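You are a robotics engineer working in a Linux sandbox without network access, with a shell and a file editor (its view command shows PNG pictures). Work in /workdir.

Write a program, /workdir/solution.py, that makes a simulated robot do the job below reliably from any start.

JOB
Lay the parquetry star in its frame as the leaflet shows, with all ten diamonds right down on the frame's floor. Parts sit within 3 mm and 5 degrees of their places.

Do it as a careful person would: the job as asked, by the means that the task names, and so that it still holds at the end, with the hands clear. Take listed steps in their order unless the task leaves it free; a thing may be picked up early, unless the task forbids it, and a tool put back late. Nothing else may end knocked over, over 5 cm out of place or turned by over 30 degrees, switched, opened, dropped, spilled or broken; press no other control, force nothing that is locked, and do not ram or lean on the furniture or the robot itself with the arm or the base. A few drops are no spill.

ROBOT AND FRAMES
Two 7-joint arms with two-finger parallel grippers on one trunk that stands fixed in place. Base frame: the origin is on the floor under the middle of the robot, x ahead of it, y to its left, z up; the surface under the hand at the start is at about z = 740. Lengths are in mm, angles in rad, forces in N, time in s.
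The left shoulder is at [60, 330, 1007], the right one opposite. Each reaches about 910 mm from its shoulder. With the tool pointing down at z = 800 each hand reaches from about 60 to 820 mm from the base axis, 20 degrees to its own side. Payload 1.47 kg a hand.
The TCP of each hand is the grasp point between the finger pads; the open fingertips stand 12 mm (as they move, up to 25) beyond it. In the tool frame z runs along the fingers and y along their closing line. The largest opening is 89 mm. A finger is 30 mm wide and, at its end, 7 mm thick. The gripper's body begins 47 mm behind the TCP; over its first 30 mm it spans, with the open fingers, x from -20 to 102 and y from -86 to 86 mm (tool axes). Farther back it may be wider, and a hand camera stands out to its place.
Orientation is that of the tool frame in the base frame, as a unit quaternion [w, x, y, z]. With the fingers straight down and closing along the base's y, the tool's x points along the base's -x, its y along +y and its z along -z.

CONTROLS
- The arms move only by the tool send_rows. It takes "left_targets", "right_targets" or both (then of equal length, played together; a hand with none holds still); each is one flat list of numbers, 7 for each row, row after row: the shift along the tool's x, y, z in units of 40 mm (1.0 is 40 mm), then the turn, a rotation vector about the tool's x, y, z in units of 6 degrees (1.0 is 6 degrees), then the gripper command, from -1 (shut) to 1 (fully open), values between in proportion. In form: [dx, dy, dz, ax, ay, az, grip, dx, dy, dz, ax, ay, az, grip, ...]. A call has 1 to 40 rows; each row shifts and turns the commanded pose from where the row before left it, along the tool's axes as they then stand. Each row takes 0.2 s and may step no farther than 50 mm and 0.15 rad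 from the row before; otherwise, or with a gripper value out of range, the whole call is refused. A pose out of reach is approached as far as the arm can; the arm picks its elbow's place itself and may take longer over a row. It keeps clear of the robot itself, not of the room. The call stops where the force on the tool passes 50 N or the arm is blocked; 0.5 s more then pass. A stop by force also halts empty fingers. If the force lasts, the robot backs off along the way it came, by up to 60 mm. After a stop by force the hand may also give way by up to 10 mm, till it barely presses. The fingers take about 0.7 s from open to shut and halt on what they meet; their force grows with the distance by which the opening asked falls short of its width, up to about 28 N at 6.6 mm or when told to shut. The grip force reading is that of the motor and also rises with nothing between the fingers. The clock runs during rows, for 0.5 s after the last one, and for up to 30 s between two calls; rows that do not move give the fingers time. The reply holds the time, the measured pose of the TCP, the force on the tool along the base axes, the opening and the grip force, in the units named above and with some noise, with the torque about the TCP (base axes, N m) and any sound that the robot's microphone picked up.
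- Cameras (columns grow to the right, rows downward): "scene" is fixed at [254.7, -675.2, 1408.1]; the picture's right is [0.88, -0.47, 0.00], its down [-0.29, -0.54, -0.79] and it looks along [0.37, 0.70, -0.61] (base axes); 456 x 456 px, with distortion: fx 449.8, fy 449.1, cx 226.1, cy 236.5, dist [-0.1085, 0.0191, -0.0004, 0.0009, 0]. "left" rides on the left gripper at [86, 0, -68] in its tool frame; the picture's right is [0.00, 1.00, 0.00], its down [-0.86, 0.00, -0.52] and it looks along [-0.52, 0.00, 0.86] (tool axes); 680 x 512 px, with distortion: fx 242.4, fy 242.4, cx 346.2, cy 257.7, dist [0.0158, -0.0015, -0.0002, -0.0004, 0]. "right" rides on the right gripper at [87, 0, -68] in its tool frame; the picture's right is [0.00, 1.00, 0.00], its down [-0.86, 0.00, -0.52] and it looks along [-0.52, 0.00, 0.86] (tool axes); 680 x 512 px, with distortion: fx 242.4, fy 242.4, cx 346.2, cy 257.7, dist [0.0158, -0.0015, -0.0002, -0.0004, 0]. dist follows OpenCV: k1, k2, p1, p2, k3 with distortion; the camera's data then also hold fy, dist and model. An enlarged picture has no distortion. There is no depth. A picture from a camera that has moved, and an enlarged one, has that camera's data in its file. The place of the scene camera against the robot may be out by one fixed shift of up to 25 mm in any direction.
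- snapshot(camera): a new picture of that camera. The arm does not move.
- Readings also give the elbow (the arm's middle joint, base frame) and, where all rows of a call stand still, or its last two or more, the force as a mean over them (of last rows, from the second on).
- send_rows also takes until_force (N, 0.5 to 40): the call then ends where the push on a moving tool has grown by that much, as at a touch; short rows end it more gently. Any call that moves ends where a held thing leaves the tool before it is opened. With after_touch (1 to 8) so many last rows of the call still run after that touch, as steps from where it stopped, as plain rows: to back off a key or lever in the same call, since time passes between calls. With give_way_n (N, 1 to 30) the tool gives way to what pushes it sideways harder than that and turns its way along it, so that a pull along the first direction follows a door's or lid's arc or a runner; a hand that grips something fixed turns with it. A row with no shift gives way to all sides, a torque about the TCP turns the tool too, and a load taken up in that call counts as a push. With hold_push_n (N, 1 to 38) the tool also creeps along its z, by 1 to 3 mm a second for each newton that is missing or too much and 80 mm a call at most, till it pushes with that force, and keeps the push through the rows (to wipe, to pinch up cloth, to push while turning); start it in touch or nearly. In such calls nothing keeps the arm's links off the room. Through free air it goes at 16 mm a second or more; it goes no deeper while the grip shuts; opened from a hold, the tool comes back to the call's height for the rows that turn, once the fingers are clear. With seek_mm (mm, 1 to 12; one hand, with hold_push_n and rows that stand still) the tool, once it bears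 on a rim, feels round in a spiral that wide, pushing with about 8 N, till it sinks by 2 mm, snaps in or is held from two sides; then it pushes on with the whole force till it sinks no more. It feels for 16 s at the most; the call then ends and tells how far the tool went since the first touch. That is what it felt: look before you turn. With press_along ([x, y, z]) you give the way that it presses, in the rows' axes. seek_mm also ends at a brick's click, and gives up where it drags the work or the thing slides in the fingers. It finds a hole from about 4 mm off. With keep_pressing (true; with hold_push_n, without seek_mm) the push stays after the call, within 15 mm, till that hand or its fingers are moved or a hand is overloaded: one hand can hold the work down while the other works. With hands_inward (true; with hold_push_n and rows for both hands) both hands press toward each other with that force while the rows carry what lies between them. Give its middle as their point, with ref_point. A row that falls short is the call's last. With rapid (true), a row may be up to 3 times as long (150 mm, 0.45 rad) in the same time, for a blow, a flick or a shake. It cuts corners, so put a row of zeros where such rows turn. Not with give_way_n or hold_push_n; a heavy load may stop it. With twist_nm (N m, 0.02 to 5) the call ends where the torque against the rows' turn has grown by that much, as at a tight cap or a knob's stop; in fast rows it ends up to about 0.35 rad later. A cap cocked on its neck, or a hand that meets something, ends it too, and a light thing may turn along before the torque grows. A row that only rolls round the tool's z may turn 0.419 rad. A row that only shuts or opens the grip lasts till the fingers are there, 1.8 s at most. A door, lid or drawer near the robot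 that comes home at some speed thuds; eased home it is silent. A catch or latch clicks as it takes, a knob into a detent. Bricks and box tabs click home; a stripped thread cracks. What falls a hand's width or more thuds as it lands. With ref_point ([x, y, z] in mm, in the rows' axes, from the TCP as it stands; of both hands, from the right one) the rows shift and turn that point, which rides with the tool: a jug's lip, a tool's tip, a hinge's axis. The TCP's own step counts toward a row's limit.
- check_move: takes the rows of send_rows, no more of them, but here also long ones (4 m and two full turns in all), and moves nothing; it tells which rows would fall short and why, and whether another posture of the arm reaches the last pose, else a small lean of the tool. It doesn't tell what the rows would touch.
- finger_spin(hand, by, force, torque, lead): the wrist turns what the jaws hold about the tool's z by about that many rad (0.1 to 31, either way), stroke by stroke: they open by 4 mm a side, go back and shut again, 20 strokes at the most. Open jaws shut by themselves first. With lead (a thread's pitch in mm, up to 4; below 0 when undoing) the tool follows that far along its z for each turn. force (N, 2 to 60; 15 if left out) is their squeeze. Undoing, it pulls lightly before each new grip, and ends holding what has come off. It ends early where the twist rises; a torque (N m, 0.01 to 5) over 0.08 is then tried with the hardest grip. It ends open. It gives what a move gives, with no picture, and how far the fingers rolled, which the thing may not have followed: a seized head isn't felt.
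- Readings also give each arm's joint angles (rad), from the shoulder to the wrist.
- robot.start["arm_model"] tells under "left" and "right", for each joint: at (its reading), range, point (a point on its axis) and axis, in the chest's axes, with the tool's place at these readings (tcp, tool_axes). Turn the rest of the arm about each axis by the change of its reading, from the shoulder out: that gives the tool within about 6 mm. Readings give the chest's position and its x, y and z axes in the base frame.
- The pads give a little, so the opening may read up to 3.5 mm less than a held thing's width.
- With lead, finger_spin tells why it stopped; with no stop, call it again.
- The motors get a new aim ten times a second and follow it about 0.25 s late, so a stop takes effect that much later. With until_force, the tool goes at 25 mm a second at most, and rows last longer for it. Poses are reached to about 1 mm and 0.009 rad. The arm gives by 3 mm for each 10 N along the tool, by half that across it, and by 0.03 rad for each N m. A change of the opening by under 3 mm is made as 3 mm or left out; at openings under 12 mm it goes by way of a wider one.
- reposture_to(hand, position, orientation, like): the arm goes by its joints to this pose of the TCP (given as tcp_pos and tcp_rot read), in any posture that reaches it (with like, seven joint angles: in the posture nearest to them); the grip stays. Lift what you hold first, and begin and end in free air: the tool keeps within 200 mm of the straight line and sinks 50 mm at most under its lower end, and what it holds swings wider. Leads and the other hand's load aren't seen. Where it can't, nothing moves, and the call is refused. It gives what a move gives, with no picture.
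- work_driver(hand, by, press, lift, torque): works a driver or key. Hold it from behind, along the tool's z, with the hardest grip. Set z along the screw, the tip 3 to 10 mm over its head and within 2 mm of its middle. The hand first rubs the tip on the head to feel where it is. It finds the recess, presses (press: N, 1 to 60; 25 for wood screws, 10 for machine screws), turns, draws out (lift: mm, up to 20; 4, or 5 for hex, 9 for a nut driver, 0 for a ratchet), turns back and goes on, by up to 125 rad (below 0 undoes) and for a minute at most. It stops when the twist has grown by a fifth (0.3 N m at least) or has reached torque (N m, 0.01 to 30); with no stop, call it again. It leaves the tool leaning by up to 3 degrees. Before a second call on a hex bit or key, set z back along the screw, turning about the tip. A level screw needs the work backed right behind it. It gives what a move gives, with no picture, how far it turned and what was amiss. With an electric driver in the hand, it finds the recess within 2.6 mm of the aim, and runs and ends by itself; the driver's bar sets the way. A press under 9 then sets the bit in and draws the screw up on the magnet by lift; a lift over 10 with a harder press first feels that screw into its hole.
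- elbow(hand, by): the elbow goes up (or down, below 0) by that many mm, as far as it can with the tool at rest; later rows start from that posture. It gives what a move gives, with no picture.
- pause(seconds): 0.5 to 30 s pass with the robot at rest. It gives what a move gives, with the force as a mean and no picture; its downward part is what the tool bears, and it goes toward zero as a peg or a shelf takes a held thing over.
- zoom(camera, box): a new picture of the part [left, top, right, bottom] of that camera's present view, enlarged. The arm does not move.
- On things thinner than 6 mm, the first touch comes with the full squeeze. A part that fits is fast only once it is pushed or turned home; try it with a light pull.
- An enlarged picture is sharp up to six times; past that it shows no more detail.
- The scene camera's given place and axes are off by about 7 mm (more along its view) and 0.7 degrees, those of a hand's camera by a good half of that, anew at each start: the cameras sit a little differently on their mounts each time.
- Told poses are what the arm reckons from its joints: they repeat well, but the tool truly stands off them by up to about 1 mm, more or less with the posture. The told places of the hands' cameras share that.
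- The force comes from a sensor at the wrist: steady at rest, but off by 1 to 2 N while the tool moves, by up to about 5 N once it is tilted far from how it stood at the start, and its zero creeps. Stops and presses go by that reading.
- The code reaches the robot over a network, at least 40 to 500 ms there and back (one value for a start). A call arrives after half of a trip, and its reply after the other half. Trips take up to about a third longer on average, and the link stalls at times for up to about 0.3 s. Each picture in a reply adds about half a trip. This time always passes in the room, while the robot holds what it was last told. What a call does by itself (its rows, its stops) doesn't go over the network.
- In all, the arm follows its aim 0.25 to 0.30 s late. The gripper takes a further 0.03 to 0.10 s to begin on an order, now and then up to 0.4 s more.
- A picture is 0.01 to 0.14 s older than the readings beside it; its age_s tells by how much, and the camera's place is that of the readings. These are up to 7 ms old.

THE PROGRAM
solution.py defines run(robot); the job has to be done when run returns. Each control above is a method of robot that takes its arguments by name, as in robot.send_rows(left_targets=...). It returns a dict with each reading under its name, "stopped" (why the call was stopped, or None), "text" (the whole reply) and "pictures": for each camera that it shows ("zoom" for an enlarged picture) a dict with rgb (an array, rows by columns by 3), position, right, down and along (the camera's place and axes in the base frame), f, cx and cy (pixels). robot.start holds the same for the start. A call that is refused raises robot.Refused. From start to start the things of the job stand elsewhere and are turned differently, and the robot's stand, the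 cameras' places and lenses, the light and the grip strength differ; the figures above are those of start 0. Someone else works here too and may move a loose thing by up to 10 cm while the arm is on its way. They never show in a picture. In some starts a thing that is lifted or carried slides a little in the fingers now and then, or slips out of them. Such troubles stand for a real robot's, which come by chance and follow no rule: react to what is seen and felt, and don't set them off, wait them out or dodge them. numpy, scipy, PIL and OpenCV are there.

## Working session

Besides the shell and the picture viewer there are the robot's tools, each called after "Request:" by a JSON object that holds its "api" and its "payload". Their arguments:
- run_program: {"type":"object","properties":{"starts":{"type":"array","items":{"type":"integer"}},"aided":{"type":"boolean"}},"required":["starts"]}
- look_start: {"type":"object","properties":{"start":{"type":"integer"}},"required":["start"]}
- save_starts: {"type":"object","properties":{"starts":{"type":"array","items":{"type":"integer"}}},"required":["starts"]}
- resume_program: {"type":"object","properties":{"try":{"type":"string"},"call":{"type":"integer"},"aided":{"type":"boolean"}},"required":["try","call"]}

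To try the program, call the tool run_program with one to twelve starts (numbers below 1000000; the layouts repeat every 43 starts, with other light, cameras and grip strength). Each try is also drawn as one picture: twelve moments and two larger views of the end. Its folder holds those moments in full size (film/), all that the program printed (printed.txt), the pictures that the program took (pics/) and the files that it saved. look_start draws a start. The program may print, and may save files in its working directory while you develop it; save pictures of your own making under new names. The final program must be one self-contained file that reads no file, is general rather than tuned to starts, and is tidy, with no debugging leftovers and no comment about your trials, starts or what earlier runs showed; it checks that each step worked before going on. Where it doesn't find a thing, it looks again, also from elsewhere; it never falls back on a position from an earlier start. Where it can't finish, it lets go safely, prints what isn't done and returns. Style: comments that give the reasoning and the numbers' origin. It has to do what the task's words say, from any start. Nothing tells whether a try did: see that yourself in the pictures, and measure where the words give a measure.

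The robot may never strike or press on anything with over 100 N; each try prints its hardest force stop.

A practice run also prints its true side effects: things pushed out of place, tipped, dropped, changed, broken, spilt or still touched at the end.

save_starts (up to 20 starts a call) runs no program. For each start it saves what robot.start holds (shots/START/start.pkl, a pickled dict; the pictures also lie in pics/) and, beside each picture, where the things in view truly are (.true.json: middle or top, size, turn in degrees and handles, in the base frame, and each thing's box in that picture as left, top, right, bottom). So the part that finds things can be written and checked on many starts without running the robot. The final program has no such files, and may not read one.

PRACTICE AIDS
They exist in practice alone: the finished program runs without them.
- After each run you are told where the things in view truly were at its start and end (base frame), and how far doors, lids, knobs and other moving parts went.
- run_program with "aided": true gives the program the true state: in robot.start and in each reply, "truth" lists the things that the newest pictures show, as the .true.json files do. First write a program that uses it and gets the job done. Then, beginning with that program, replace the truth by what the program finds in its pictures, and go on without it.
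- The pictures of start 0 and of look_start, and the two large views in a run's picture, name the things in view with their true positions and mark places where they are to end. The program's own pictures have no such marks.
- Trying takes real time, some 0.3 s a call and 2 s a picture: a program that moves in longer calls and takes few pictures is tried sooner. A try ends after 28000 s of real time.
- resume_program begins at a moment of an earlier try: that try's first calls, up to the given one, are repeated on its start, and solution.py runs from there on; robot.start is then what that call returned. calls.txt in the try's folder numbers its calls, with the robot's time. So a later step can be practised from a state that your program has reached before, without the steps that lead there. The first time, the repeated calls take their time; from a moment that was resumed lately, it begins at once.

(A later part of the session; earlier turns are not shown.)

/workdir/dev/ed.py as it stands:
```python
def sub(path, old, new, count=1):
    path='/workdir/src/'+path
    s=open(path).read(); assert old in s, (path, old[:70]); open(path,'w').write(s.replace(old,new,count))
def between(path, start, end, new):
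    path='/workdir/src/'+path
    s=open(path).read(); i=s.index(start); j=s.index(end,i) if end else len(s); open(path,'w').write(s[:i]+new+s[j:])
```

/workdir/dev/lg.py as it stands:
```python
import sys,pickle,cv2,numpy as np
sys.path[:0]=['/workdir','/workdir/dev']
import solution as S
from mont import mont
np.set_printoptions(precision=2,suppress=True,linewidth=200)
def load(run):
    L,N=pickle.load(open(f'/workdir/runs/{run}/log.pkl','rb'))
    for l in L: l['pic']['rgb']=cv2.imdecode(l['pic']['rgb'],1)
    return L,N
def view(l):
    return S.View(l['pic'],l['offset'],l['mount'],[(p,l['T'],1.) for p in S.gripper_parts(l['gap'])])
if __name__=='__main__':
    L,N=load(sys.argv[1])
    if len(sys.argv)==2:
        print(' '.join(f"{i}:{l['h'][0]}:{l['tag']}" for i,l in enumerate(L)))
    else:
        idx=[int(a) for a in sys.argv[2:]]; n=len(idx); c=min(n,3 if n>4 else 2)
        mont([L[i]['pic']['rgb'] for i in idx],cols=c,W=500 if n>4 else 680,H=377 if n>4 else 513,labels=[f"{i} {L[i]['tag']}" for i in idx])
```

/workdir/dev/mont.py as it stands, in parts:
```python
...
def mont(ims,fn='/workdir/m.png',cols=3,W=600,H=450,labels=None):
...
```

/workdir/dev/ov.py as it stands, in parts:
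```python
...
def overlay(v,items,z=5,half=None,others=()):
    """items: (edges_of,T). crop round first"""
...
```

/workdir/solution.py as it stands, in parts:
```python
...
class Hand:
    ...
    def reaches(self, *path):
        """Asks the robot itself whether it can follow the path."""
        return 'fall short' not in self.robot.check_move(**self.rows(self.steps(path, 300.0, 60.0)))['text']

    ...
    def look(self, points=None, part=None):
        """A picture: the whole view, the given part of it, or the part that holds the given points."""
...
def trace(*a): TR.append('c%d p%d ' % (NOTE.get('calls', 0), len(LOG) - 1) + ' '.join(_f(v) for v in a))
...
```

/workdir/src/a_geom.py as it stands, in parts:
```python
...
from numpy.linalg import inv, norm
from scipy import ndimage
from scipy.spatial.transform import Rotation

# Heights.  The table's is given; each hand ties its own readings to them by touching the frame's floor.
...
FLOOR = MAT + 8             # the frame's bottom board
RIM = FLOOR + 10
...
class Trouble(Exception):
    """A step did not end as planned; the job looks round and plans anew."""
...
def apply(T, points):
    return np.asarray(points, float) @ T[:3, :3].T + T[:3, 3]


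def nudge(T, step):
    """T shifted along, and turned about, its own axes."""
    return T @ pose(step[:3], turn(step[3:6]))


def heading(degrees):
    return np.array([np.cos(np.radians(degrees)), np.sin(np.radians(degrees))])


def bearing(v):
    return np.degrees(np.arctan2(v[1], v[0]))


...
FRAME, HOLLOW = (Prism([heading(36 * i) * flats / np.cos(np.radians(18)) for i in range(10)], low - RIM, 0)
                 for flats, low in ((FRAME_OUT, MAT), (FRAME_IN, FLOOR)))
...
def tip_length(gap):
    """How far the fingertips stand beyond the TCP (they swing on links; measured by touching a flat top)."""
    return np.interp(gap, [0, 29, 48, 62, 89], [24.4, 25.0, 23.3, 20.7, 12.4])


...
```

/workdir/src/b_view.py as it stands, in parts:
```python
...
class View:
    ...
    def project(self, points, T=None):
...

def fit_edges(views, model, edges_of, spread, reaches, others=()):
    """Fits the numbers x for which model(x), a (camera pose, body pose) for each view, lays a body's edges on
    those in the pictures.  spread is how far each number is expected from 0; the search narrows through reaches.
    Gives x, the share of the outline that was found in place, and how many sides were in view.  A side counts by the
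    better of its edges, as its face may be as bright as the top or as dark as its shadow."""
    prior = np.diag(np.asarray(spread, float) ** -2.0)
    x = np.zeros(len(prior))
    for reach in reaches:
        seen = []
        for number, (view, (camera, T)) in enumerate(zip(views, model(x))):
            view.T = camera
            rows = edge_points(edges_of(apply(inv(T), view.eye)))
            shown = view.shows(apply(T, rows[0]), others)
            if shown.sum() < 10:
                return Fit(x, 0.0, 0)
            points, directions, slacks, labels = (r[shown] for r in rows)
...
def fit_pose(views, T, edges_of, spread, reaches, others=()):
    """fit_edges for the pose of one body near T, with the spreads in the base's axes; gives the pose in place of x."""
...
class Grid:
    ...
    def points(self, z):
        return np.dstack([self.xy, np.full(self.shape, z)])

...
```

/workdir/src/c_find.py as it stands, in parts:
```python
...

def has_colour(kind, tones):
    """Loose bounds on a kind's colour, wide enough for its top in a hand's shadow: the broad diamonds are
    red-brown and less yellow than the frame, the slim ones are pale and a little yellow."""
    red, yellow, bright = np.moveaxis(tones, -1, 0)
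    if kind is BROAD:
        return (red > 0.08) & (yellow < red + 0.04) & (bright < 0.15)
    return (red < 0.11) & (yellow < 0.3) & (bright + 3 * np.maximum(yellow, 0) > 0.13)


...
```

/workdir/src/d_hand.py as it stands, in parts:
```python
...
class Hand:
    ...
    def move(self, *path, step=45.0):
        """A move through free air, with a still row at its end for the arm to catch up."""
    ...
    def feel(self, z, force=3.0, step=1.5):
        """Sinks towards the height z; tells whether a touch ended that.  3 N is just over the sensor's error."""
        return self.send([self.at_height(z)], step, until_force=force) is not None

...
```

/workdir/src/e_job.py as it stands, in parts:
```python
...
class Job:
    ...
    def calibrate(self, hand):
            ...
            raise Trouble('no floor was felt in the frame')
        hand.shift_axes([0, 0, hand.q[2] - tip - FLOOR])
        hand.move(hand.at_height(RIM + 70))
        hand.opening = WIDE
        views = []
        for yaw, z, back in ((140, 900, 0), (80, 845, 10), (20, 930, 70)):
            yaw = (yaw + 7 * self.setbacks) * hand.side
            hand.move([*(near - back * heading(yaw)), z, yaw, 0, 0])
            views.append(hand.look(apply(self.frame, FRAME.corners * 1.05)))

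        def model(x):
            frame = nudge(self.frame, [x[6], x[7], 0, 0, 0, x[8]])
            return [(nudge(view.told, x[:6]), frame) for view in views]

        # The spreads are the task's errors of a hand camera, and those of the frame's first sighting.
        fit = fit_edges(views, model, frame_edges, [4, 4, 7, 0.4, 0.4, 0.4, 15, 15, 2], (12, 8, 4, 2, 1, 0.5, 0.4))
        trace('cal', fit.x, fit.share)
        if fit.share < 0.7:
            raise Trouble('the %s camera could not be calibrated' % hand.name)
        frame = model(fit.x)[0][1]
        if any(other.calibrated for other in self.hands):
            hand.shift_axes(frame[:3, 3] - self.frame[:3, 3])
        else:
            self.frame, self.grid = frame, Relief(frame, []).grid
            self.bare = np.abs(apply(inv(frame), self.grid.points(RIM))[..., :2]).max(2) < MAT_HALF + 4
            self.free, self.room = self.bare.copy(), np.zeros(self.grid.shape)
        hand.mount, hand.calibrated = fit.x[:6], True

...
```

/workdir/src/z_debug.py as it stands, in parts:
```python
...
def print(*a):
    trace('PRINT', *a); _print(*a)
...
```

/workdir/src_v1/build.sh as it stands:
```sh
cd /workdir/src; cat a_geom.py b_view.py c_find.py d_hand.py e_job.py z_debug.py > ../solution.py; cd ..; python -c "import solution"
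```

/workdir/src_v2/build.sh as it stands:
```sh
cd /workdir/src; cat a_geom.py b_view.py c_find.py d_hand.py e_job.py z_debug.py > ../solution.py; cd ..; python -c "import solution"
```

View /workdir/m.png

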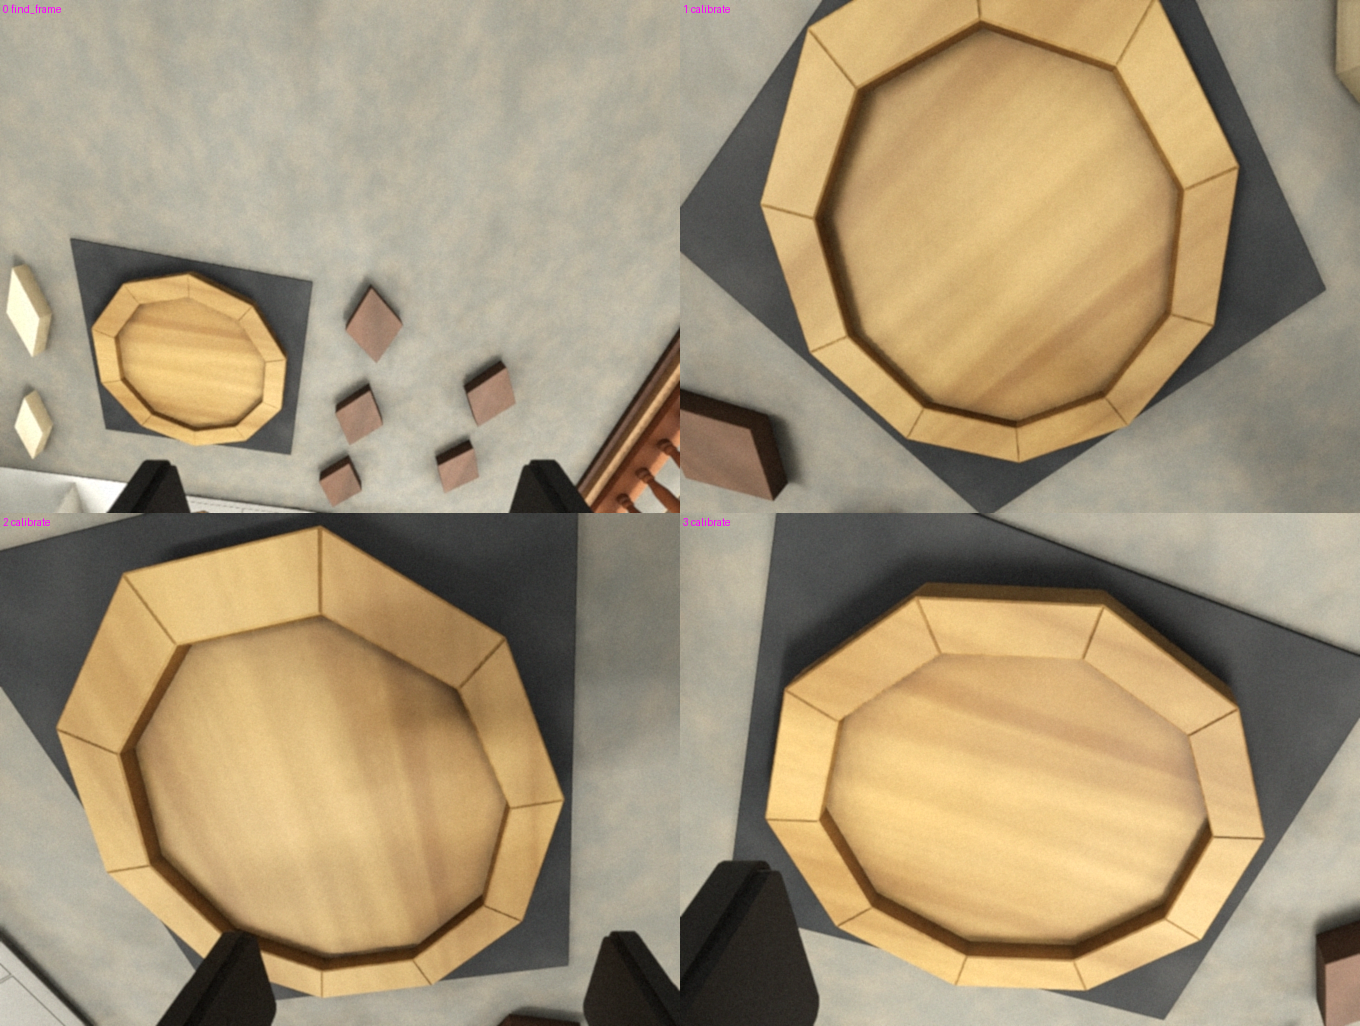

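```bash
cd /workdir && ls shots | head -60 | tr '\n' ' '; python - <<'E'
import json,glob,os
for s in sorted(int(d) for d in os.listdir('shots') if d.isdigit()):
    fs=glob.glob(f'shots/{s}/pics/*scene*.true.json')
    t=json.load(open(fs[0]))
    if s==0: print(t)
    items=t if isinstance(t,list) else t.get('things',t)
    print(s,[(i['name'],i.get('size')) for i in items if 'frame' in i['name'] or 'mat' in i['name']])
E
```

```text
0 1 10 11 12 13 14 15 16 17 18 19 2 20 21 22 23 24 25 26 27 28 29 3 30 31 32 33 34 35 36 37 38 39 4 40 41 42 43 44 45 5 6 7 8 9 {'time_s': 0.0, 'things': [{'name': 'broad diamond', 'centre': [572.0, 134.0, 750.0], 'size': [58.0, 80.0, 20.0], 'yaw': -81.0, 'tilt': 0, 'foot_top_z': [740.0, 760.0], 'box': [166, 210, 195, 229]}, {'name': 'broad diamond', 'centre': [592.0, 276.0, 750.0], 'size': [58.0, 80.0, 20.0], 'yaw': -98.0, 'tilt': 0, 'foot_top_z': [740.0, 760.0], 'box': [151, 183, 163, 197]}, {'name': 'broad diamond', 'centre': [674.0, 171.0, 750.0], 'size': [58.0, 80.0, 20.0], 'yaw': -87.0, 'tilt': 0, 'foot_top_z': [740.0, 760.0], 'box': [198, 192, 225, 209]}, {'name': 'broad diamond', 'centre': [770.0, 130.0, 750.0], 'size': [58.0, 80.0, 20.0], 'yaw': -99.0, 'tilt': 0, 'foot_top_z': [740.0, 760.0], 'box': [238, 190, 267, 207]}, {'name': 'broad diamond', 'centre': [732.0, 287.0, 750.0], 'size': [58.0, 80.0, 20.0], 'yaw': -86.0, 'tilt': 0, 'foot_top_z': [740.0, 760.0], 'box': [200, 167, 224, 182]}, {'name': 'slim diamond', 'centre': [489.0, -195.0, 750.0], 'size': [30.0, 93.0, 20.0], 'yaw': -101.0, 'tilt': 0, 'foot_top_z': [740.0, 760.0], 'box': [185, 316, 236, 335]}, {'name': 'slim diamond', 'centre': [549.0, -254.0, 750.0], 'size': [30.0, 93.0, 20.0], 'yaw': -88.0, 'tilt': 0, 'foot_top_z': [740.0, 760.0], 'box': [233, 322, 277, 349]},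 {'name': 'slim diamond', 'centre': [602.0, -327.0, 750.0], 'size': [30.0, 93.0, 20.0], 'yaw': -67.0, 'tilt': 0, 'foot_top_z': [740.0, 760.0], 'box': [288, 334, 318, 374]}, {'name': 'slim diamond', 'centre': [707.0, -243.0, 750.0], 'size': [30.0, 93.0, 20.0], 'yaw': -83.0, 'tilt': 0, 'foot_top_z': [740.0, 760.0], 'box': [305, 288, 340, 315]}, {'name': 'slim diamond', 'centre': [750.0, -364.0, 750.0], 'size': [30.0, 93.0, 20.0], 'yaw': -75.0, 'tilt': 0, 'foot_top_z': [740.0, 760.0], 'box': [368, 319, 397, 353]}, {'name': 'brass finial', 'centre': [538.0, 490.0, 895.0], 'size': [26.0, 26.0, 40.0], 'yaw': -180.0, 'tilt': 0, 'foot_top_z': [875.0, 915.0], 'box': [114, 106, 120, 121]}, {'name': 'ten-sided frame', 'centre': [635.0, -50.0, 752.0], 'size': [196.0, 206.0, 18.0], 'yaw': -90.0, 'tilt': 0, 'foot_top_z': [743.0, 761.0], 'box': [194, 223, 289, 290]}, {'name': 'spindle', 'centre': [584.0, 490.0, 816.0], 'size': [16.0, 16.0, 106.0], 'yaw': -180.0, 'tilt': 0, 'foot_top_z': [763.0, 868.0], 'box': [131, 136, 136, 150]}, {'name': 'top rail', 'centre': [650.0, 490.0, 868.0], 'size': [270.0, 30.0, 14.0], 'yaw': 180.0, 'tilt': 0, 'foot_top_z': [861.0, 875.0], 'box': [108, 105, 199, 128]}, {'name': 'drawer front', 'centre': [585.0, -465.0, 808.0], 'size': [31.0, 56.0, 119.0], 'yaw': 0.0, 'tilt': 0, 'foot_top_z': [748.0, 867.0], 'box': [338, 358, 386, 433]}, {'name': 'spindle', 'centre': [628.0, 490.0, 816.0], 'size': [16.0, 16.0, 106.0], 'yaw': 180.0, 'tilt': 0, 'foot_top_z': [763.0, 868.0]}]}
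0 [('ten-sided frame', [196.0, 206.0, 18.0])]
1 []
2 [('ten-sided frame', [196.0, 206.0, 18.0])]
3 []
4 []
5 [('ten-sided frame', [196.0, 206.0, 18.0])]
6 [('ten-sided frame', [196.0, 206.0, 18.0])]
7 [('ten-sided frame', [196.0, 206.0, 18.0])]
8 [('ten-sided frame', [196.0, 206.0, 18.0])]
9 [('ten-sided frame', [196.0, 206.0, 18.0])]
10 [('ten-sided frame', [196.0, 206.0, 18.0])]
11 [('ten-sided frame', [196.0, 206.0, 18.0])]
12 [('ten-sided frame', [196.0, 206.0, 18.0])]
13 [('ten-sided frame', [196.0, 206.0, 18.0])]
14 [('ten-sided frame', [196.0, 206.0, 18.0])]
15 [('ten-sided frame', [196.0, 206.0, 18.0])]
16 [('ten-sided frame', [196.0, 206.0, 18.0])]
17 [('ten-sided frame', [196.0, 206.0, 18.0])]
18 [('ten-sided frame', [196.0, 206.0, 18.0])]
19 [('ten-sided frame', [196.0, 206.0, 18.0])]
20 [('ten-sided frame', [196.0, 206.0, 18.0])]
21 [('ten-sided frame', [196.0, 206.0, 18.0])]
22 [('ten-sided frame', [196.0, 206.0, 18.0])]
23 [('ten-sided frame', [196.0, 206.0, 18.0])]
24 [('ten-sided frame', [196.0, 206.0, 18.0])]
25 [('ten-sided frame', [196.0, 206.0, 18.0])]
26 []
27 [('ten-sided frame', [196.0, 206.0, 18.0])]
28 [('ten-sided frame', [196.0, 206.0, 18.0])]
29 [('ten-sided frame', [196.0, 206.0, 18.0])]
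30 [('ten-sided frame', [196.0, 206.0, 18.0])]
31 [('ten-sided frame', [196.0, 206.0, 18.0])]
32 [('ten-sided frame', [196.0, 206.0, 18.0])]
33 []
34 [('ten-sided frame', [196.0, 206.0, 18.0])]
35 [('ten-sided frame', [196.0, 206.0, 18.0])]
36 [('ten-sided frame', [196.0, 206.0, 18.0])]
37 [('ten-sided frame', [196.0, 206.0, 18.0])]
38 [('ten-sided frame', [196.0, 206.0, 18.0])]
39 [('ten-sided frame', [196.0, 206.0, 18.0])]
40 []
41 [('ten-sided frame', [196.0, 206.0, 18.0])]
42 []
43 [('ten-sided frame', [196.0, 206.0, 18.0])]
44 []
45 []
```

```bash
cd /workdir && cat dev/ov.py; grep -h " cal " runs/023_*/trace.txt | grep -v "0\.[45][0-9]$"
```

```text
from lg import *
def overlay(v,items,z=5,half=None,others=()):
    """items: (edges_of,T). crop round first"""
    im=cv2.resize(v.rgb,None,fx=z,fy=z,interpolation=cv2.INTER_CUBIC).clip(0,255).astype(np.uint8); U=[]
    for E,T in items:
        P,D,Sl,_=S.edge_points(E(S.apply(S.inv(T),v.eye))); ok=v.shows(S.apply(T,P),others); P,D,Sl=P[ok],D[ok],Sl[ok]
        if not len(P): continue
        u=v.project(S.apply(T,P)); U.append(u)
        f,n,st,sc=v.find_edges(S.apply(T,P),D@T[:3,:3].T,0.5+np.linalg.norm(Sl,axis=1))
        for a,b,s in zip(u,f,st):
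            cv2.circle(im,tuple(((a+.5)*z).astype(int)),1,(255,0,0),-1)
            if s>S.FAINT: cv2.circle(im,tuple(((b+.5)*z).astype(int)),1,(0,255,0),-1)
    if half:
        c=(U[0].mean(0)*z).astype(int); h=int(half*z); im=im[max(c[1]-h,0):c[1]+h,max(c[0]-h,0):c[0]+h]
    return im
c14 p3 cal [0.1 2.2 0.8 0.3 -0.4 -0.3 0.4 -2.4 0.1] 1.00
c30 p7 cal [0.5 0.7 -4.2 -0.5 -0.3 0.2 0.5 -3.8 -0.8] 0.99
c14 p3 cal [-4.8 5.8 5.6 0.1 0.3 -0.3 7.5 -0.7 0.4] 0.99
c28 p7 cal [-0.2 -4.0 1.5 -0.1 -0.5 -0.0 -2.2 -0.3 -0.3] 1.00
c14 p3 cal [1.5 -0.3 2.0 -0.1 0.2 -0.0 -0.1 2.9 0.2] 1.00
c27 p7 cal [-2.2 1.3 -8.9 -0.1 0.0 0.3 -0.5 -0.6 -0.3] 1.00
c15 p3 cal [1.0 -0.7 2.5 0.3 -0.5 0.1 -0.8 -2.4 -0.3] 0.97
c32 p7 cal [1.1 -0.4 0.1 0.4 -0.0 -0.1 -0.2 1.1 0.1] 0.99
c16 p3 cal [-2.0 -1.3 -3.8 0.6 0.1 0.4 -6.5 -2.1 -0.3] 0.99
c32 p7 cal [2.3 -0.9 4.0 -0.3 0.1 -0.1 0.4 2.0 0.6] 0.99
c17 p3 cal [4.0 0.5 0.9 -0.0 0.2 -0.0 -0.4 5.8 0.2] 0.99
c33 p7 cal [-0.8 2.3 -3.1 0.5 -0.3 -0.4 -1.0 -0.1 -0.0] 1.00
c14 p3 cal [0.8 3.7 6.3 -0.1 0.0 0.6 5.8 1.8 -0.4] 0.95
c30 p7 cal [-1.2 -4.1 1.0 0.1 -0.5 0.4 0.7 0.3 -0.3] 0.97
c14 p3 cal [-1.6 -0.6 -3.2 0.1 -0.0 -0.3 -3.0 -2.5 0.3] 1.00
c28 p7 cal [2.8 -8.1 -1.5 0.2 -0.4 0.2 -0.8 -1.7 -0.4] 1.00
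c14 p3 cal [0.2 -1.5 -1.5 -0.3 -0.2 0.3 -1.4 -0.3 -0.3] 0.99
c30 p7 cal [-3.2 -3.5 -9.6 -0.1 -0.1 0.1 1.8 -1.6 0.0] 0.98
c14 p3 cal [1.5 6.0 -4.0 0.3 0.6 0.2 1.4 6.6 0.1] 0.97
c27 p7 cal [-0.3 0.3 3.2 0.4 -0.1 -0.1 0.6 1.5 0.3] 1.00
c14 p3 cal [-1.9 0.3 0.5 -0.1 0.2 -0.0 0.6 -0.4 0.2] 1.00
c27 p7 cal [0.7 -0.3 -7.3 -0.1 -0.1 0.1 -1.2 -2.1 -0.1] 0.99
```

```bash
cd /workdir/dev && cat > t20.py <<'E'
from ov import *
L,N=load('023_start21')
print(L[1]['frame'], L[0]['truth'] and [ (t['name'],t['centre']) for t in L[1]['truth'] if 'frame' in t['name']])
for l in L[:4]: print(l['q'], l['offset'], l['pic']['position'], l['pic']['f'], l['pic'].get('age_s'), l['pic']['rgb'].shape, l['gap'])
ims=[overlay(view(l),[(S.frame_edges,L[1]['frame'])],z=2) for l in L[:4]]
mont(ims,cols=2,W=680,H=513)
E
python t20.py; head -20 ../runs/023_start21/calls.txt | cut -c1-200
```

```text
[[  1.    -0.     0.   573.76]
 [  0.     1.     0.   -50.4 ]
 [  0.     0.     1.   761.  ]
 [  0.     0.     0.     1.  ]] [('ten-sided frame', [585.0, -50.0, 752.0])]
[ 450.     99.3  1058.7    10.1     0.23   -0.02] [0. 0. 0.] [ 362.2   83.4 1126.3] 379.4 0.032 (513, 680, 3) 88.7
[541.3  -25.8  899.9  140.23   0.43   0.16] [ 0.   0.  -0.8] [608.  -83.2 966.5] 426.2 0.019 (513, 680, 3) 88.7
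[539.2  -36.6  844.4   80.02  -0.1    0.24] [ 0.   0.  -0.8] [ 522.8 -124.6  910.4] 380.0 0.025 (513, 680, 3) 88.7
[474.8  -50.6  928.5   20.4   -0.41   0.31] [ 0.   0.  -0.8] [390.2 -81.5 993.7] 708.7 0.041 (513, 680, 3) 88.7
1 1.5 s reposture_to
2 3.6 s reposture_to
3 6.2 s send_rows
4 6.3 s zoom
5 9.5 s send_rows
6 11.5 s send_rows
7 13.3 s send_rows
8 14.5 s send_rows
9 18.1 s send_rows
10 18.2 s zoom
11 20.7 s send_rows
12 20.7 s zoom
13 23.2 s send_rows
14 23.3 s zoom
15 25.9 s reposture_to
16 26.7 s reposture_to
17 29.3 s send_rows
18 29.4 s zoom
19 32.6 s send_rows
20 34.7 s send_rows
```

View /workdir/m.png

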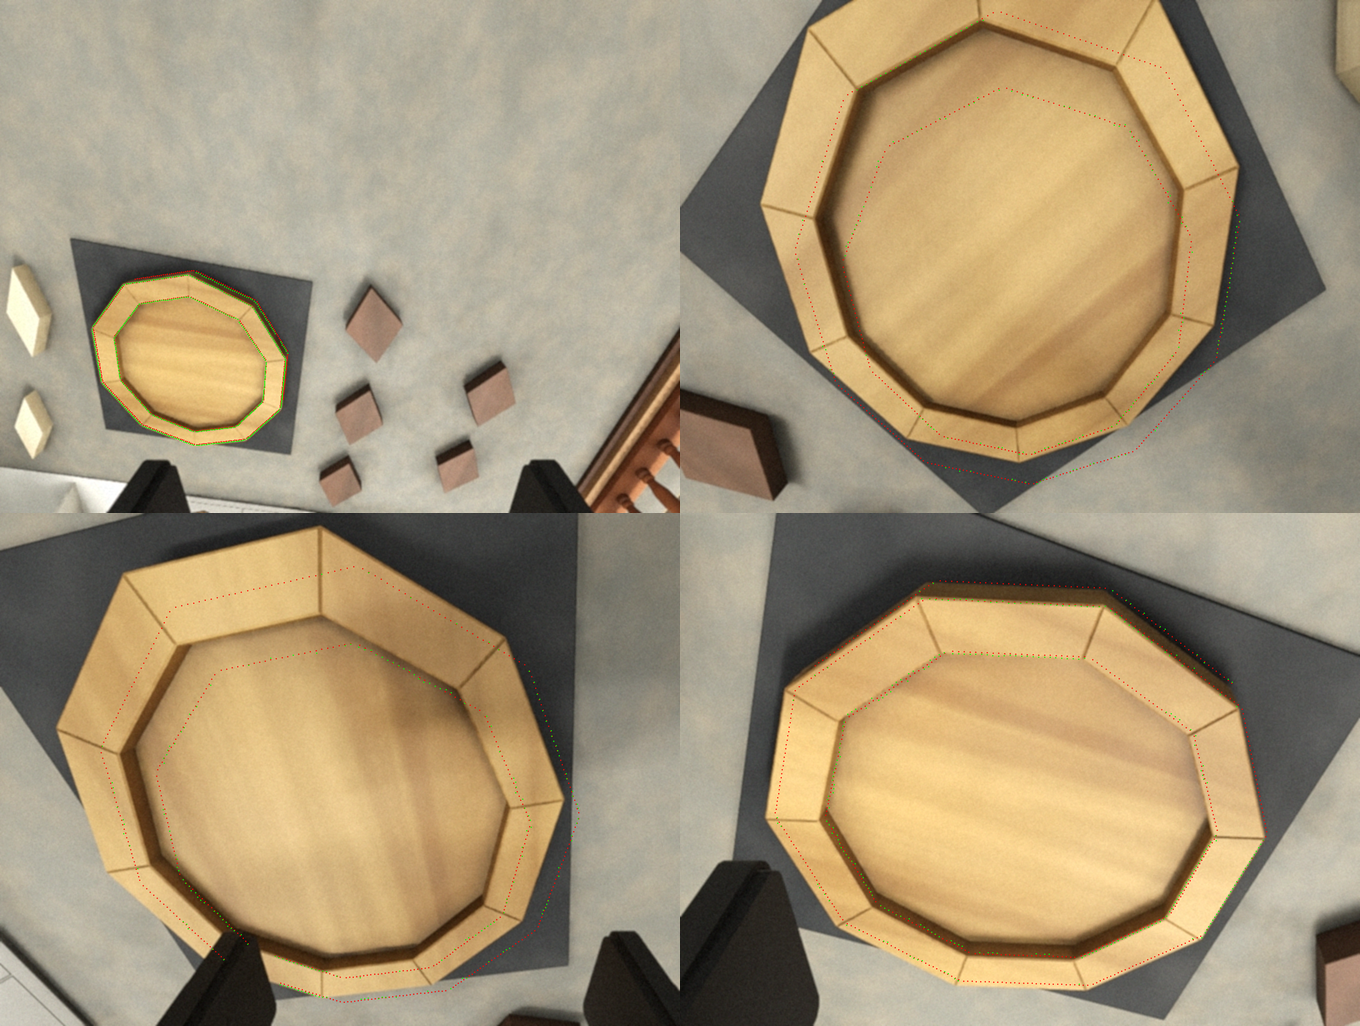

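```bash
cd /workdir && cp -r src src_v3 && PYTHONPATH=dev python - <<'E'
from ed import *
sub('a_geom.py','from scipy import ndimage\n','from scipy import ndimage\nfrom scipy.optimize import least_squares\n')
sub('b_view.py',"def fit_edges(views, model, edges_of, spread, reaches, others=()):","def fit_edges(views, model, edges_of, spread, reaches, others=(), guess=0.0):")
sub('b_view.py',"""spread is how far each number is expected from 0; the search narrows through reaches.
    Gives x, the share of the outline that was found in place, and how many sides were in view.  A side counts by the
    better of its edges, as its face may be as bright as the top or as dark as its shadow.""",
"""spread is how far each number is expected from 0; the search begins at guess and narrows
    through reaches.  Gives x, the share of the outline that was found in place, and how many sides were in view.  A
    side counts by the better of its edges, as its face may be as bright as the top or as dark as its shadow.""")
sub('b_view.py',"    x = np.zeros(len(prior))\n","    x = np.zeros(len(prior)) + guess\n")
sub('c_find.py','''def has_colour(kind, tones):''','''def fit_mount(views, frame):
    """Fits nine numbers to close views of the empty frame: the camera's shift and turn on its mount, and the frame's
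    shift and turn against its first sighting."""
    def model(x):
        return [(nudge(view.told, x[:6]), nudge(frame, [x[6], x[7], 0, 0, 0, x[8]])) for view in views]

    # These errors together may pass the rim's width, and its two edges be mistaken for each other.  So the frame is
    # first looked for in each view alone, from several starting points.
    sightings = []
    for view in views:
        fits = [fit_pose([view], nudge(frame, [*shift, 0, 0, 0, 0]), frame_edges, [15, 15, 8, 0.6, 0.6, 2], (10, 5, 2.5, 1))
                for shift in [(0, 0), *(20 * heading(np.arange(0, 360, 60)).T)]]
        sightings.append(view.project(apply(max(fits, key=lambda fit: fit.share).x, FRAME.corners)))
    # The task's errors of a hand camera, and what they make of a sighting from 400 mm.
    spread = np.array([4, 4, 7, 0.4, 0.4, 0.4, 15, 15, 2])

    def misses(x):
        pixels = [view.project(apply(T, FRAME.corners), camera) for view, (camera, T) in zip(views, model(x))]
        return np.r_[np.subtract(pixels, sightings).ravel() / 5, x / spread]

    guess = least_squares(misses, np.zeros(9)).x
    fit = fit_edges(views, model, frame_edges, spread, (4, 2, 1, 0.5, 0.4), guess=guess)
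    return fit.share, fit.x[:6], model(fit.x)[0][1]


def has_colour(kind, tones):''')
between('e_job.py','''            views.append(hand.look(apply(self.frame, FRAME.corners * 1.05)))''','''        if any(other.calibrated for other in self.hands):''','''            views.append(hand.look(apply(self.frame, FRAME.corners * 1.1)))
        share, mount, frame = fit_mount(views, self.frame)
        trace('cal', mount, (frame - self.frame)[:2, 3], share)
        if share < 0.7:
            raise Trouble('the %s camera could not be calibrated' % hand.name)
''')
sub('e_job.py',"hand.mount, hand.calibrated = fit.x[:6], True","hand.mount, hand.calibrated = mount, True")
E
cat dev/ed.py; sh src/build.sh; grep -n "def calibrate" -A32 solution.py
```

```text
def sub(path, old, new, count=1):
    path='/workdir/src/'+path
    s=open(path).read(); assert old in s, (path, old[:70]); open(path,'w').write(s.replace(old,new,count))
def between(path, start, end, new):
    path='/workdir/src/'+path
    s=open(path).read(); i=s.index(start); j=s.index(end,i) if end else len(s); open(path,'w').write(s[:i]+new+s[j:])
954:    def calibrate(self, hand):
955-        """Finds the hand's true height by a touch on the frame's floor, and its camera's true mounting from three
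956-        views of the frame.  The first hand's idea of the frame's place becomes that of both."""
957-        self.use(hand)
958-        middle = self.frame[:2, 3]
959-        near = middle + 40 * heading(bearing(hand.shoulder[:2] - middle))
960-        tip, hand.opening = tip_length(0), 0.0
961-        hand.move([*near, hand.aim[2], 30 * hand.side, 0, 0], [*near, RIM + 30 + tip, 30 * hand.side, 0, 0])
962-        hand.feel(FLOOR + 6 + tip, 5.0, 5.0)
963-        if not hand.feel(FLOOR - 10 + tip):
964-            raise Trouble('no floor was felt in the frame')
965-        hand.shift_axes([0, 0, hand.q[2] - tip - FLOOR])
966-        hand.move(hand.at_height(RIM + 70))
967-        hand.opening = WIDE
968-        views = []
969-        for yaw, z, back in ((140, 900, 0), (80, 845, 10), (20, 930, 70)):
970-            yaw = (yaw + 7 * self.setbacks) * hand.side
971-            hand.move([*(near - back * heading(yaw)), z, yaw, 0, 0])
972-            views.append(hand.look(apply(self.frame, FRAME.corners * 1.1)))
973-        share, mount, frame = fit_mount(views, self.frame)
974-        trace('cal', mount, (frame - self.frame)[:2, 3], share)
975-        if share < 0.7:
976-            raise Trouble('the %s camera could not be calibrated' % hand.name)
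977-        if any(other.calibrated for other in self.hands):
978-            hand.shift_axes(frame[:3, 3] - self.frame[:3, 3])
979-        else:
980-            self.frame, self.grid = frame, Relief(frame, []).grid
981-            self.bare = np.abs(apply(inv(frame), self.grid.points(RIM))[..., :2]).max(2) < MAT_HALF + 4
982-            self.free, self.room = self.bare.copy(), np.zeros(self.grid.shape)
983-        hand.mount, hand.calibrated = mount, True
984-
985-    def frame_in(self, view, pieces):
986-        """The frame as this very picture shows it, which takes out the errors of the arm's present posture; they
```

```bash
cd /workdir && PYTHONPATH=dev python - <<'E'
from ed import *
between('e_job.py','''        middle = self.frame[:2, 3]
        near = middle + 40''','''        hand.feel(FLOOR + 6 + tip''','''        middle = self.frame[:2, 3]
        back = heading(bearing(hand.shoulder[:2] - middle))
        # 25 mm from the middle, the fingertips miss the rim even if the first sighting is 35 mm off.
        tip, hand.opening = tip_length(0), 0.0
        hand.move(*([*(middle + 25 * back), z, 30 * hand.side, 0, 0] for z in (min(hand.aim[2], 1010), RIM + 30 + tip)))
''')
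sub('e_job.py','''        for yaw, z, back in ((140, 900, 0), (80, 845, 10), (20, 930, 70)):''','''        for yaw, z, behind in ((140, 900, 0), (80, 845, 10), (20, 930, 70)):''')
sub('e_job.py','''(near - back * heading(yaw))''','''(middle + 40 * back - behind * heading(yaw))''')
E
sh src/build.sh; cd dev; cat > t21.py <<'E'
from lg import *
import glob,os,time
from multiprocessing import Pool
def job(run):
    L,N=load(run); rng=np.random.default_rng(1); out=[]
    idx=[i for i,l in enumerate(L) if l['tag']=='calibrate'][:6]
    for k in range(0,len(idx),3):
        ls=[L[i] for i in idx[k:k+3]]; t=time.time()
        sh,m,f=S.fit_mount([view(l) for l in ls],ls[0]['frame']); dt=time.time()-t
        res=[]
        for n in range(4):
            e=np.r_[rng.normal(0,1,6)*[4,4,7,.4,.4,.4]]*1.3; vs=[view(l) for l in ls]
            for v in vs: v.told=S.nudge(S.nudge(v.told,m),e); v.T=v.told
            f0=S.nudge(f,[*rng.normal(0,8,2),0,0,0,rng.normal(0,1)])
            s2,m2,f2=S.fit_mount(vs,f0); res.append('%.2f/%.1f'%(s2,np.linalg.norm((f2-f)[:2,3])))
        out.append(f"{run} {ls[0]['h'][0]} {sh:.2f} {m} {f[:2,3]} {dt:.1f}s "+' '.join(res))
    return '\n'.join(out)
with Pool(4) as p:
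    for r in p.imap(job,[os.path.basename(d) for d in sorted(glob.glob('../runs/023_*'))]): print(r)
E
nproc; OMP_NUM_THREADS=1 python t21.py
```

```text
2
023_start10 l 1.00 [ 0.13  2.19  0.76  0.29 -0.43 -0.28] [635.04 102.99] 3.5s 1.00/0.0 1.00/0.0 1.00/0.0 1.00/0.0
023_start10 r 0.99 [ 0.45  0.71 -4.25 -0.45 -0.3   0.21] [635.54  99.16] 3.3s 0.99/0.0 0.99/0.0 0.99/0.0 0.99/0.1
023_start11 l 0.99 [-4.82  5.8   5.61  0.11  0.34 -0.27] [636.13   1.07] 3.5s 0.99/0.1 0.99/0.1 0.70/2.1 0.99/0.1
023_start11 r 1.00 [-0.25 -3.95  1.54 -0.13 -0.51 -0.03] [633.96   0.74] 3.8s 1.00/0.0 1.00/0.0 1.00/0.0 1.00/0.1
023_start12 l 1.00 [ 1.48 -0.28  1.99 -0.13  0.16 -0.04] [585.7    0.94] 3.7s 1.00/0.0 1.00/0.0 1.00/0.0 1.00/0.0
023_start12 r 1.00 [-2.25  1.27 -8.87 -0.13  0.02  0.28] [585.25   0.37] 3.9s 1.00/0.0 1.00/0.1 1.00/0.1 1.00/0.2
023_start13 l 0.97 [ 0.99 -0.7   2.47  0.28 -0.47  0.1 ] [585.46  -0.84] 3.6s 0.97/0.0 0.97/0.0 0.98/0.1 0.97/0.0
023_start13 r 0.99 [ 1.09 -0.41  0.15  0.37 -0.04 -0.07] [585.22   0.28] 3.8s 0.99/0.0 0.99/0.0 0.99/0.0 0.99/0.1
023_start14 l 0.99 [-2.03 -1.29 -3.79  0.6   0.12  0.39] [585.46  48.8 ] 3.9s 0.99/0.1 0.99/0.0 0.99/0.1 0.99/0.0
023_start14 r 0.99 [ 2.32 -0.85  3.98 -0.33  0.14 -0.11] [585.92  50.81] 4.4s 0.99/0.1 0.99/0.0 0.99/0.0 0.99/0.1
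023_start15 l 0.99 [ 4.01  0.47  0.87 -0.05  0.23 -0.  ] [635.85  50.3 ] 4.4s 0.99/0.0 0.99/0.0 0.99/0.1 0.99/0.0
023_start15 r 1.00 [-0.78  2.31 -3.08  0.5  -0.27 -0.39] [634.86  50.22] 4.1s 1.00/0.1 1.00/0.0 1.00/0.0 1.00/0.1
023_start17 l 0.95 [ 0.8   3.65  6.3  -0.1   0.    0.62] [585.17  -0.8 ] 4.0s 0.95/0.1 0.95/0.0 0.63/2.1 0.94/0.0
023_start17 r 0.97 [-1.16 -4.07  1.04  0.06 -0.49  0.39] [585.87  -0.49] 3.8s 0.97/0.0 0.97/0.0 0.97/0.0 0.97/0.0
023_start18 l 1.00 [-1.62 -0.61 -3.21  0.11 -0.01 -0.33] [585.66  52.3 ] 4.6s 1.00/0.0 1.00/0.0 1.00/0.0 1.00/0.1
023_start18 r 1.00 [ 2.82 -8.09 -1.54  0.17 -0.4   0.15] [584.92  50.56] 4.3s 1.00/0.0 1.00/0.0 1.00/0.0 1.00/0.1
023_start19 l 0.99 [ 0.23 -1.46 -1.45 -0.25 -0.15  0.35] [633.76 -50.75] 6.9s 0.99/0.0 0.99/0.0 0.99/0.1 0.99/0.0
023_start19 r 0.98 [-3.15 -3.49 -9.64 -0.12 -0.15  0.08] [635.58 -52.37] 3.9s 0.98/0.0 0.98/0.0 0.98/0.0 0.98/0.1
023_start20 l 0.97 [ 1.51  6.02 -4.01  0.28  0.61  0.22] [635.54 -51.93] 4.5s 0.97/0.0 0.97/0.0 0.97/0.0 0.97/0.0
023_start20 r 1.00 [-0.29  0.34  3.23  0.43 -0.05 -0.13] [636.16 -50.41] 4.8s 1.00/0.0 1.00/0.0 1.00/0.0 1.00/0.1
023_start21 l 0.96 [ 0.9   7.74  9.18  0.05 -0.32  0.37] [583.66 -49.8 ] 4.5s 0.96/0.0 0.96/0.0 0.50/5.1 0.96/0.0
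023_start21 l 0.97 [-0.78  8.06  9.47  0.07  0.19 -0.39] [584.19 -48.55] 7.1s 0.97/0.1 0.97/0.0 0.97/0.0 0.97/0.1
023_start9 l 1.00 [-1.87  0.32  0.46 -0.1   0.2  -0.01] [585.98  52.5 ] 3.8s 1.00/0.0 1.00/0.1 1.00/0.0 1.00/0.1
023_start9 r 0.99 [ 0.68 -0.35 -7.26 -0.08 -0.09  0.1 ] [584.8   50.37] 3.8s 0.99/0.0 0.99/0.0 0.99/0.0 0.99/0.1
```

```bash
cd /workdir && PYTHONPATH=dev python - <<'E'
from ed import *
between('c_find.py','''    sightings = []
    for view in views:''','''    # The task's errors of a hand camera''','''    sightings = []
    for view in views:
        fits = []
        for shift in sorted(product(range(-36, 37, 12), repeat=2), key=norm):
            fits.append(fit_pose([view], nudge(frame, [*shift, 0, 0, 0, 0]), frame_edges, [15, 15, 10, 0.7, 0.7, 2],
                                 (10, 5, 2.5, 1)))
            if fits[-1].share > 0.9:
                break
        sightings.append(view.project(apply(max(fits, key=lambda fit: fit.share).x, FRAME.corners)))
''')
sub('e_job.py',"if share < 0.7:","if share < 0.8:")
E
sh src/build.sh; cd dev; sed -i 's/Pool(4)/Pool(2)/; s/range(4)/range(8)/' t21.py; OMP_NUM_THREADS=1 python t21.py
```

```text
023_start10 l 1.00 [ 0.13  2.19  0.76  0.29 -0.43 -0.28] [635.04 102.99] 0.8s 1.00/0.0 1.00/0.0 1.00/0.0 1.00/0.0 1.00/0.0 1.00/0.0 1.00/0.0 1.00/0.1
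023_start10 r 0.99 [ 0.45  0.71 -4.25 -0.45 -0.3   0.21] [635.54  99.16] 0.7s 0.99/0.0 0.99/0.0 0.99/0.1 0.99/0.1 0.99/0.1 0.99/0.0 0.99/0.0 0.99/0.0
023_start11 l 0.99 [-4.82  5.8   5.61  0.11  0.34 -0.27] [636.13   1.07] 0.7s 0.99/0.1 0.99/0.1 0.99/0.0 0.99/0.1 0.99/0.1 0.99/0.1 0.99/0.1 0.99/0.3
023_start11 r 1.00 [-0.25 -3.95  1.54 -0.13 -0.51 -0.03] [633.96   0.74] 0.5s 1.00/0.0 1.00/0.0 1.00/0.1 1.00/0.0 1.00/0.0 1.00/0.1 1.00/0.0 1.00/0.0
023_start12 l 1.00 [ 1.48 -0.28  1.99 -0.13  0.16 -0.04] [585.7    0.94] 0.5s 1.00/0.0 1.00/0.0 1.00/0.0 1.00/0.0 1.00/0.0 1.00/0.0 1.00/0.0 1.00/0.1
023_start12 r 1.00 [-2.25  1.27 -8.87 -0.13  0.02  0.28] [585.25   0.37] 1.3s 1.00/0.1 1.00/0.0 1.00/0.2 1.00/0.2 1.00/0.1 1.00/0.1 1.00/0.1 1.00/0.0
023_start13 l 0.97 [ 0.99 -0.7   2.47  0.28 -0.47  0.1 ] [585.46  -0.84] 0.7s 0.97/0.0 0.97/0.0 0.98/0.1 0.97/0.0 0.97/0.0 0.97/0.0 0.97/0.0 0.98/0.1
023_start13 r 0.99 [ 1.09 -0.41  0.15  0.37 -0.04 -0.07] [585.22   0.28] 0.7s 0.99/0.1 0.99/0.0 0.99/0.1 0.99/0.0 0.99/0.0 0.99/0.1 0.99/0.0 0.99/0.0
023_start14 l 0.99 [-2.03 -1.29 -3.79  0.6   0.12  0.39] [585.46  48.8 ] 0.7s 0.99/0.1 0.99/0.0 0.99/0.1 0.99/0.0 0.99/0.0 0.99/0.1 0.99/0.1 0.99/0.2
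023_start14 r 0.99 [ 2.32 -0.85  3.98 -0.33  0.14 -0.11] [585.92  50.81] 0.6s 0.99/0.1 0.99/0.1 0.99/0.2 0.99/0.1 0.99/0.1 0.99/0.1 0.99/0.0 0.99/0.1
023_start15 l 0.99 [ 4.01  0.47  0.87 -0.05  0.23 -0.  ] [635.85  50.3 ] 1.2s 0.99/0.0 0.99/0.0 0.99/0.1 0.99/0.0 0.99/0.0 0.99/0.0 0.99/0.0 0.99/0.2
023_start15 r 1.00 [-0.78  2.31 -3.08  0.5  -0.27 -0.39] [634.86  50.22] 1.1s 1.00/0.1 1.00/0.1 1.00/0.2 1.00/0.0 1.00/0.0 1.00/0.1 1.00/0.0 1.00/0.1
023_start17 l 0.95 [ 0.8   3.65  6.3  -0.1   0.    0.62] [585.17  -0.8 ] 0.6s 0.95/0.1 0.95/0.0 0.95/0.1 0.94/0.0 0.95/0.0 0.95/0.1 0.95/0.1 0.95/0.0
023_start17 r 0.97 [-1.16 -4.07  1.04  0.06 -0.49  0.39] [585.87  -0.49] 0.4s 0.97/0.0 0.97/0.0 0.97/0.1 0.97/0.1 0.97/0.1 0.97/0.0 0.97/0.1 0.97/0.0
023_start18 l 1.00 [-1.62 -0.61 -3.21  0.11 -0.01 -0.33] [585.66  52.3 ] 0.4s 1.00/0.0 1.00/0.0 1.00/0.0 1.00/0.1 1.00/0.0 1.00/0.0 1.00/0.0 1.00/0.1
023_start18 r 1.00 [ 2.82 -8.09 -1.54  0.17 -0.4   0.15] [584.92  50.56] 0.4s 1.00/0.0 1.00/0.0 1.00/0.1 1.00/0.1 1.00/0.1 1.00/0.1 1.00/0.1 1.00/0.0
023_start19 l 0.99 [ 0.23 -1.46 -1.45 -0.25 -0.15  0.35] [633.76 -50.75] 1.0s 0.99/0.0 0.99/0.0 0.99/0.1 0.99/0.0 0.99/0.0 0.99/0.0 0.99/0.1 0.99/0.0
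023_start19 r 0.98 [-3.15 -3.49 -9.64 -0.12 -0.15  0.08] [635.58 -52.37] 0.7s 0.98/0.1 0.98/0.0 0.97/0.1 0.98/0.1 0.98/0.1 0.98/0.1 0.98/0.0 0.98/0.0
023_start20 l 0.97 [ 1.51  6.02 -4.01  0.28  0.61  0.22] [635.54 -51.93] 0.4s 0.97/0.0 0.97/0.0 0.97/0.0 0.97/0.0 0.97/0.0 0.97/0.0 0.97/0.0 0.97/0.1
023_start20 r 1.00 [-0.29  0.34  3.23  0.43 -0.05 -0.13] [636.16 -50.41] 0.4s 1.00/0.1 1.00/0.1 1.00/0.2 1.00/0.1 1.00/0.1 1.00/0.1 1.00/0.0 1.00/0.1
023_start21 l 0.96 [ 0.9   7.74  9.18  0.05 -0.32  0.37] [583.66 -49.8 ] 0.6s 0.96/0.0 0.96/0.0 0.96/0.1 0.96/0.0 0.96/0.0 0.96/0.0 0.96/0.1 0.96/0.1
023_start21 l 0.97 [-0.78  8.06  9.47  0.07  0.19 -0.39] [584.19 -48.55] 0.9s 0.97/0.1 0.97/0.1 0.97/0.2 0.97/0.0 0.97/0.0 0.97/0.1 0.97/0.0 0.97/0.1
023_start9 l 1.00 [-1.87  0.32  0.46 -0.1   0.2  -0.01] [585.98  52.5 ] 0.7s 1.00/0.0 1.00/0.1 1.00/0.1 1.00/0.1 1.00/0.0 1.00/0.0 1.00/0.0 1.00/0.3
023_start9 r 0.99 [ 0.68 -0.35 -7.26 -0.08 -0.09  0.1 ] [584.8   50.36] 0.6s 0.99/0.0 0.99/0.0 0.99/0.1 0.99/0.0 0.99/0.0 0.99/0.1 0.99/0.0 0.99/0.0
```

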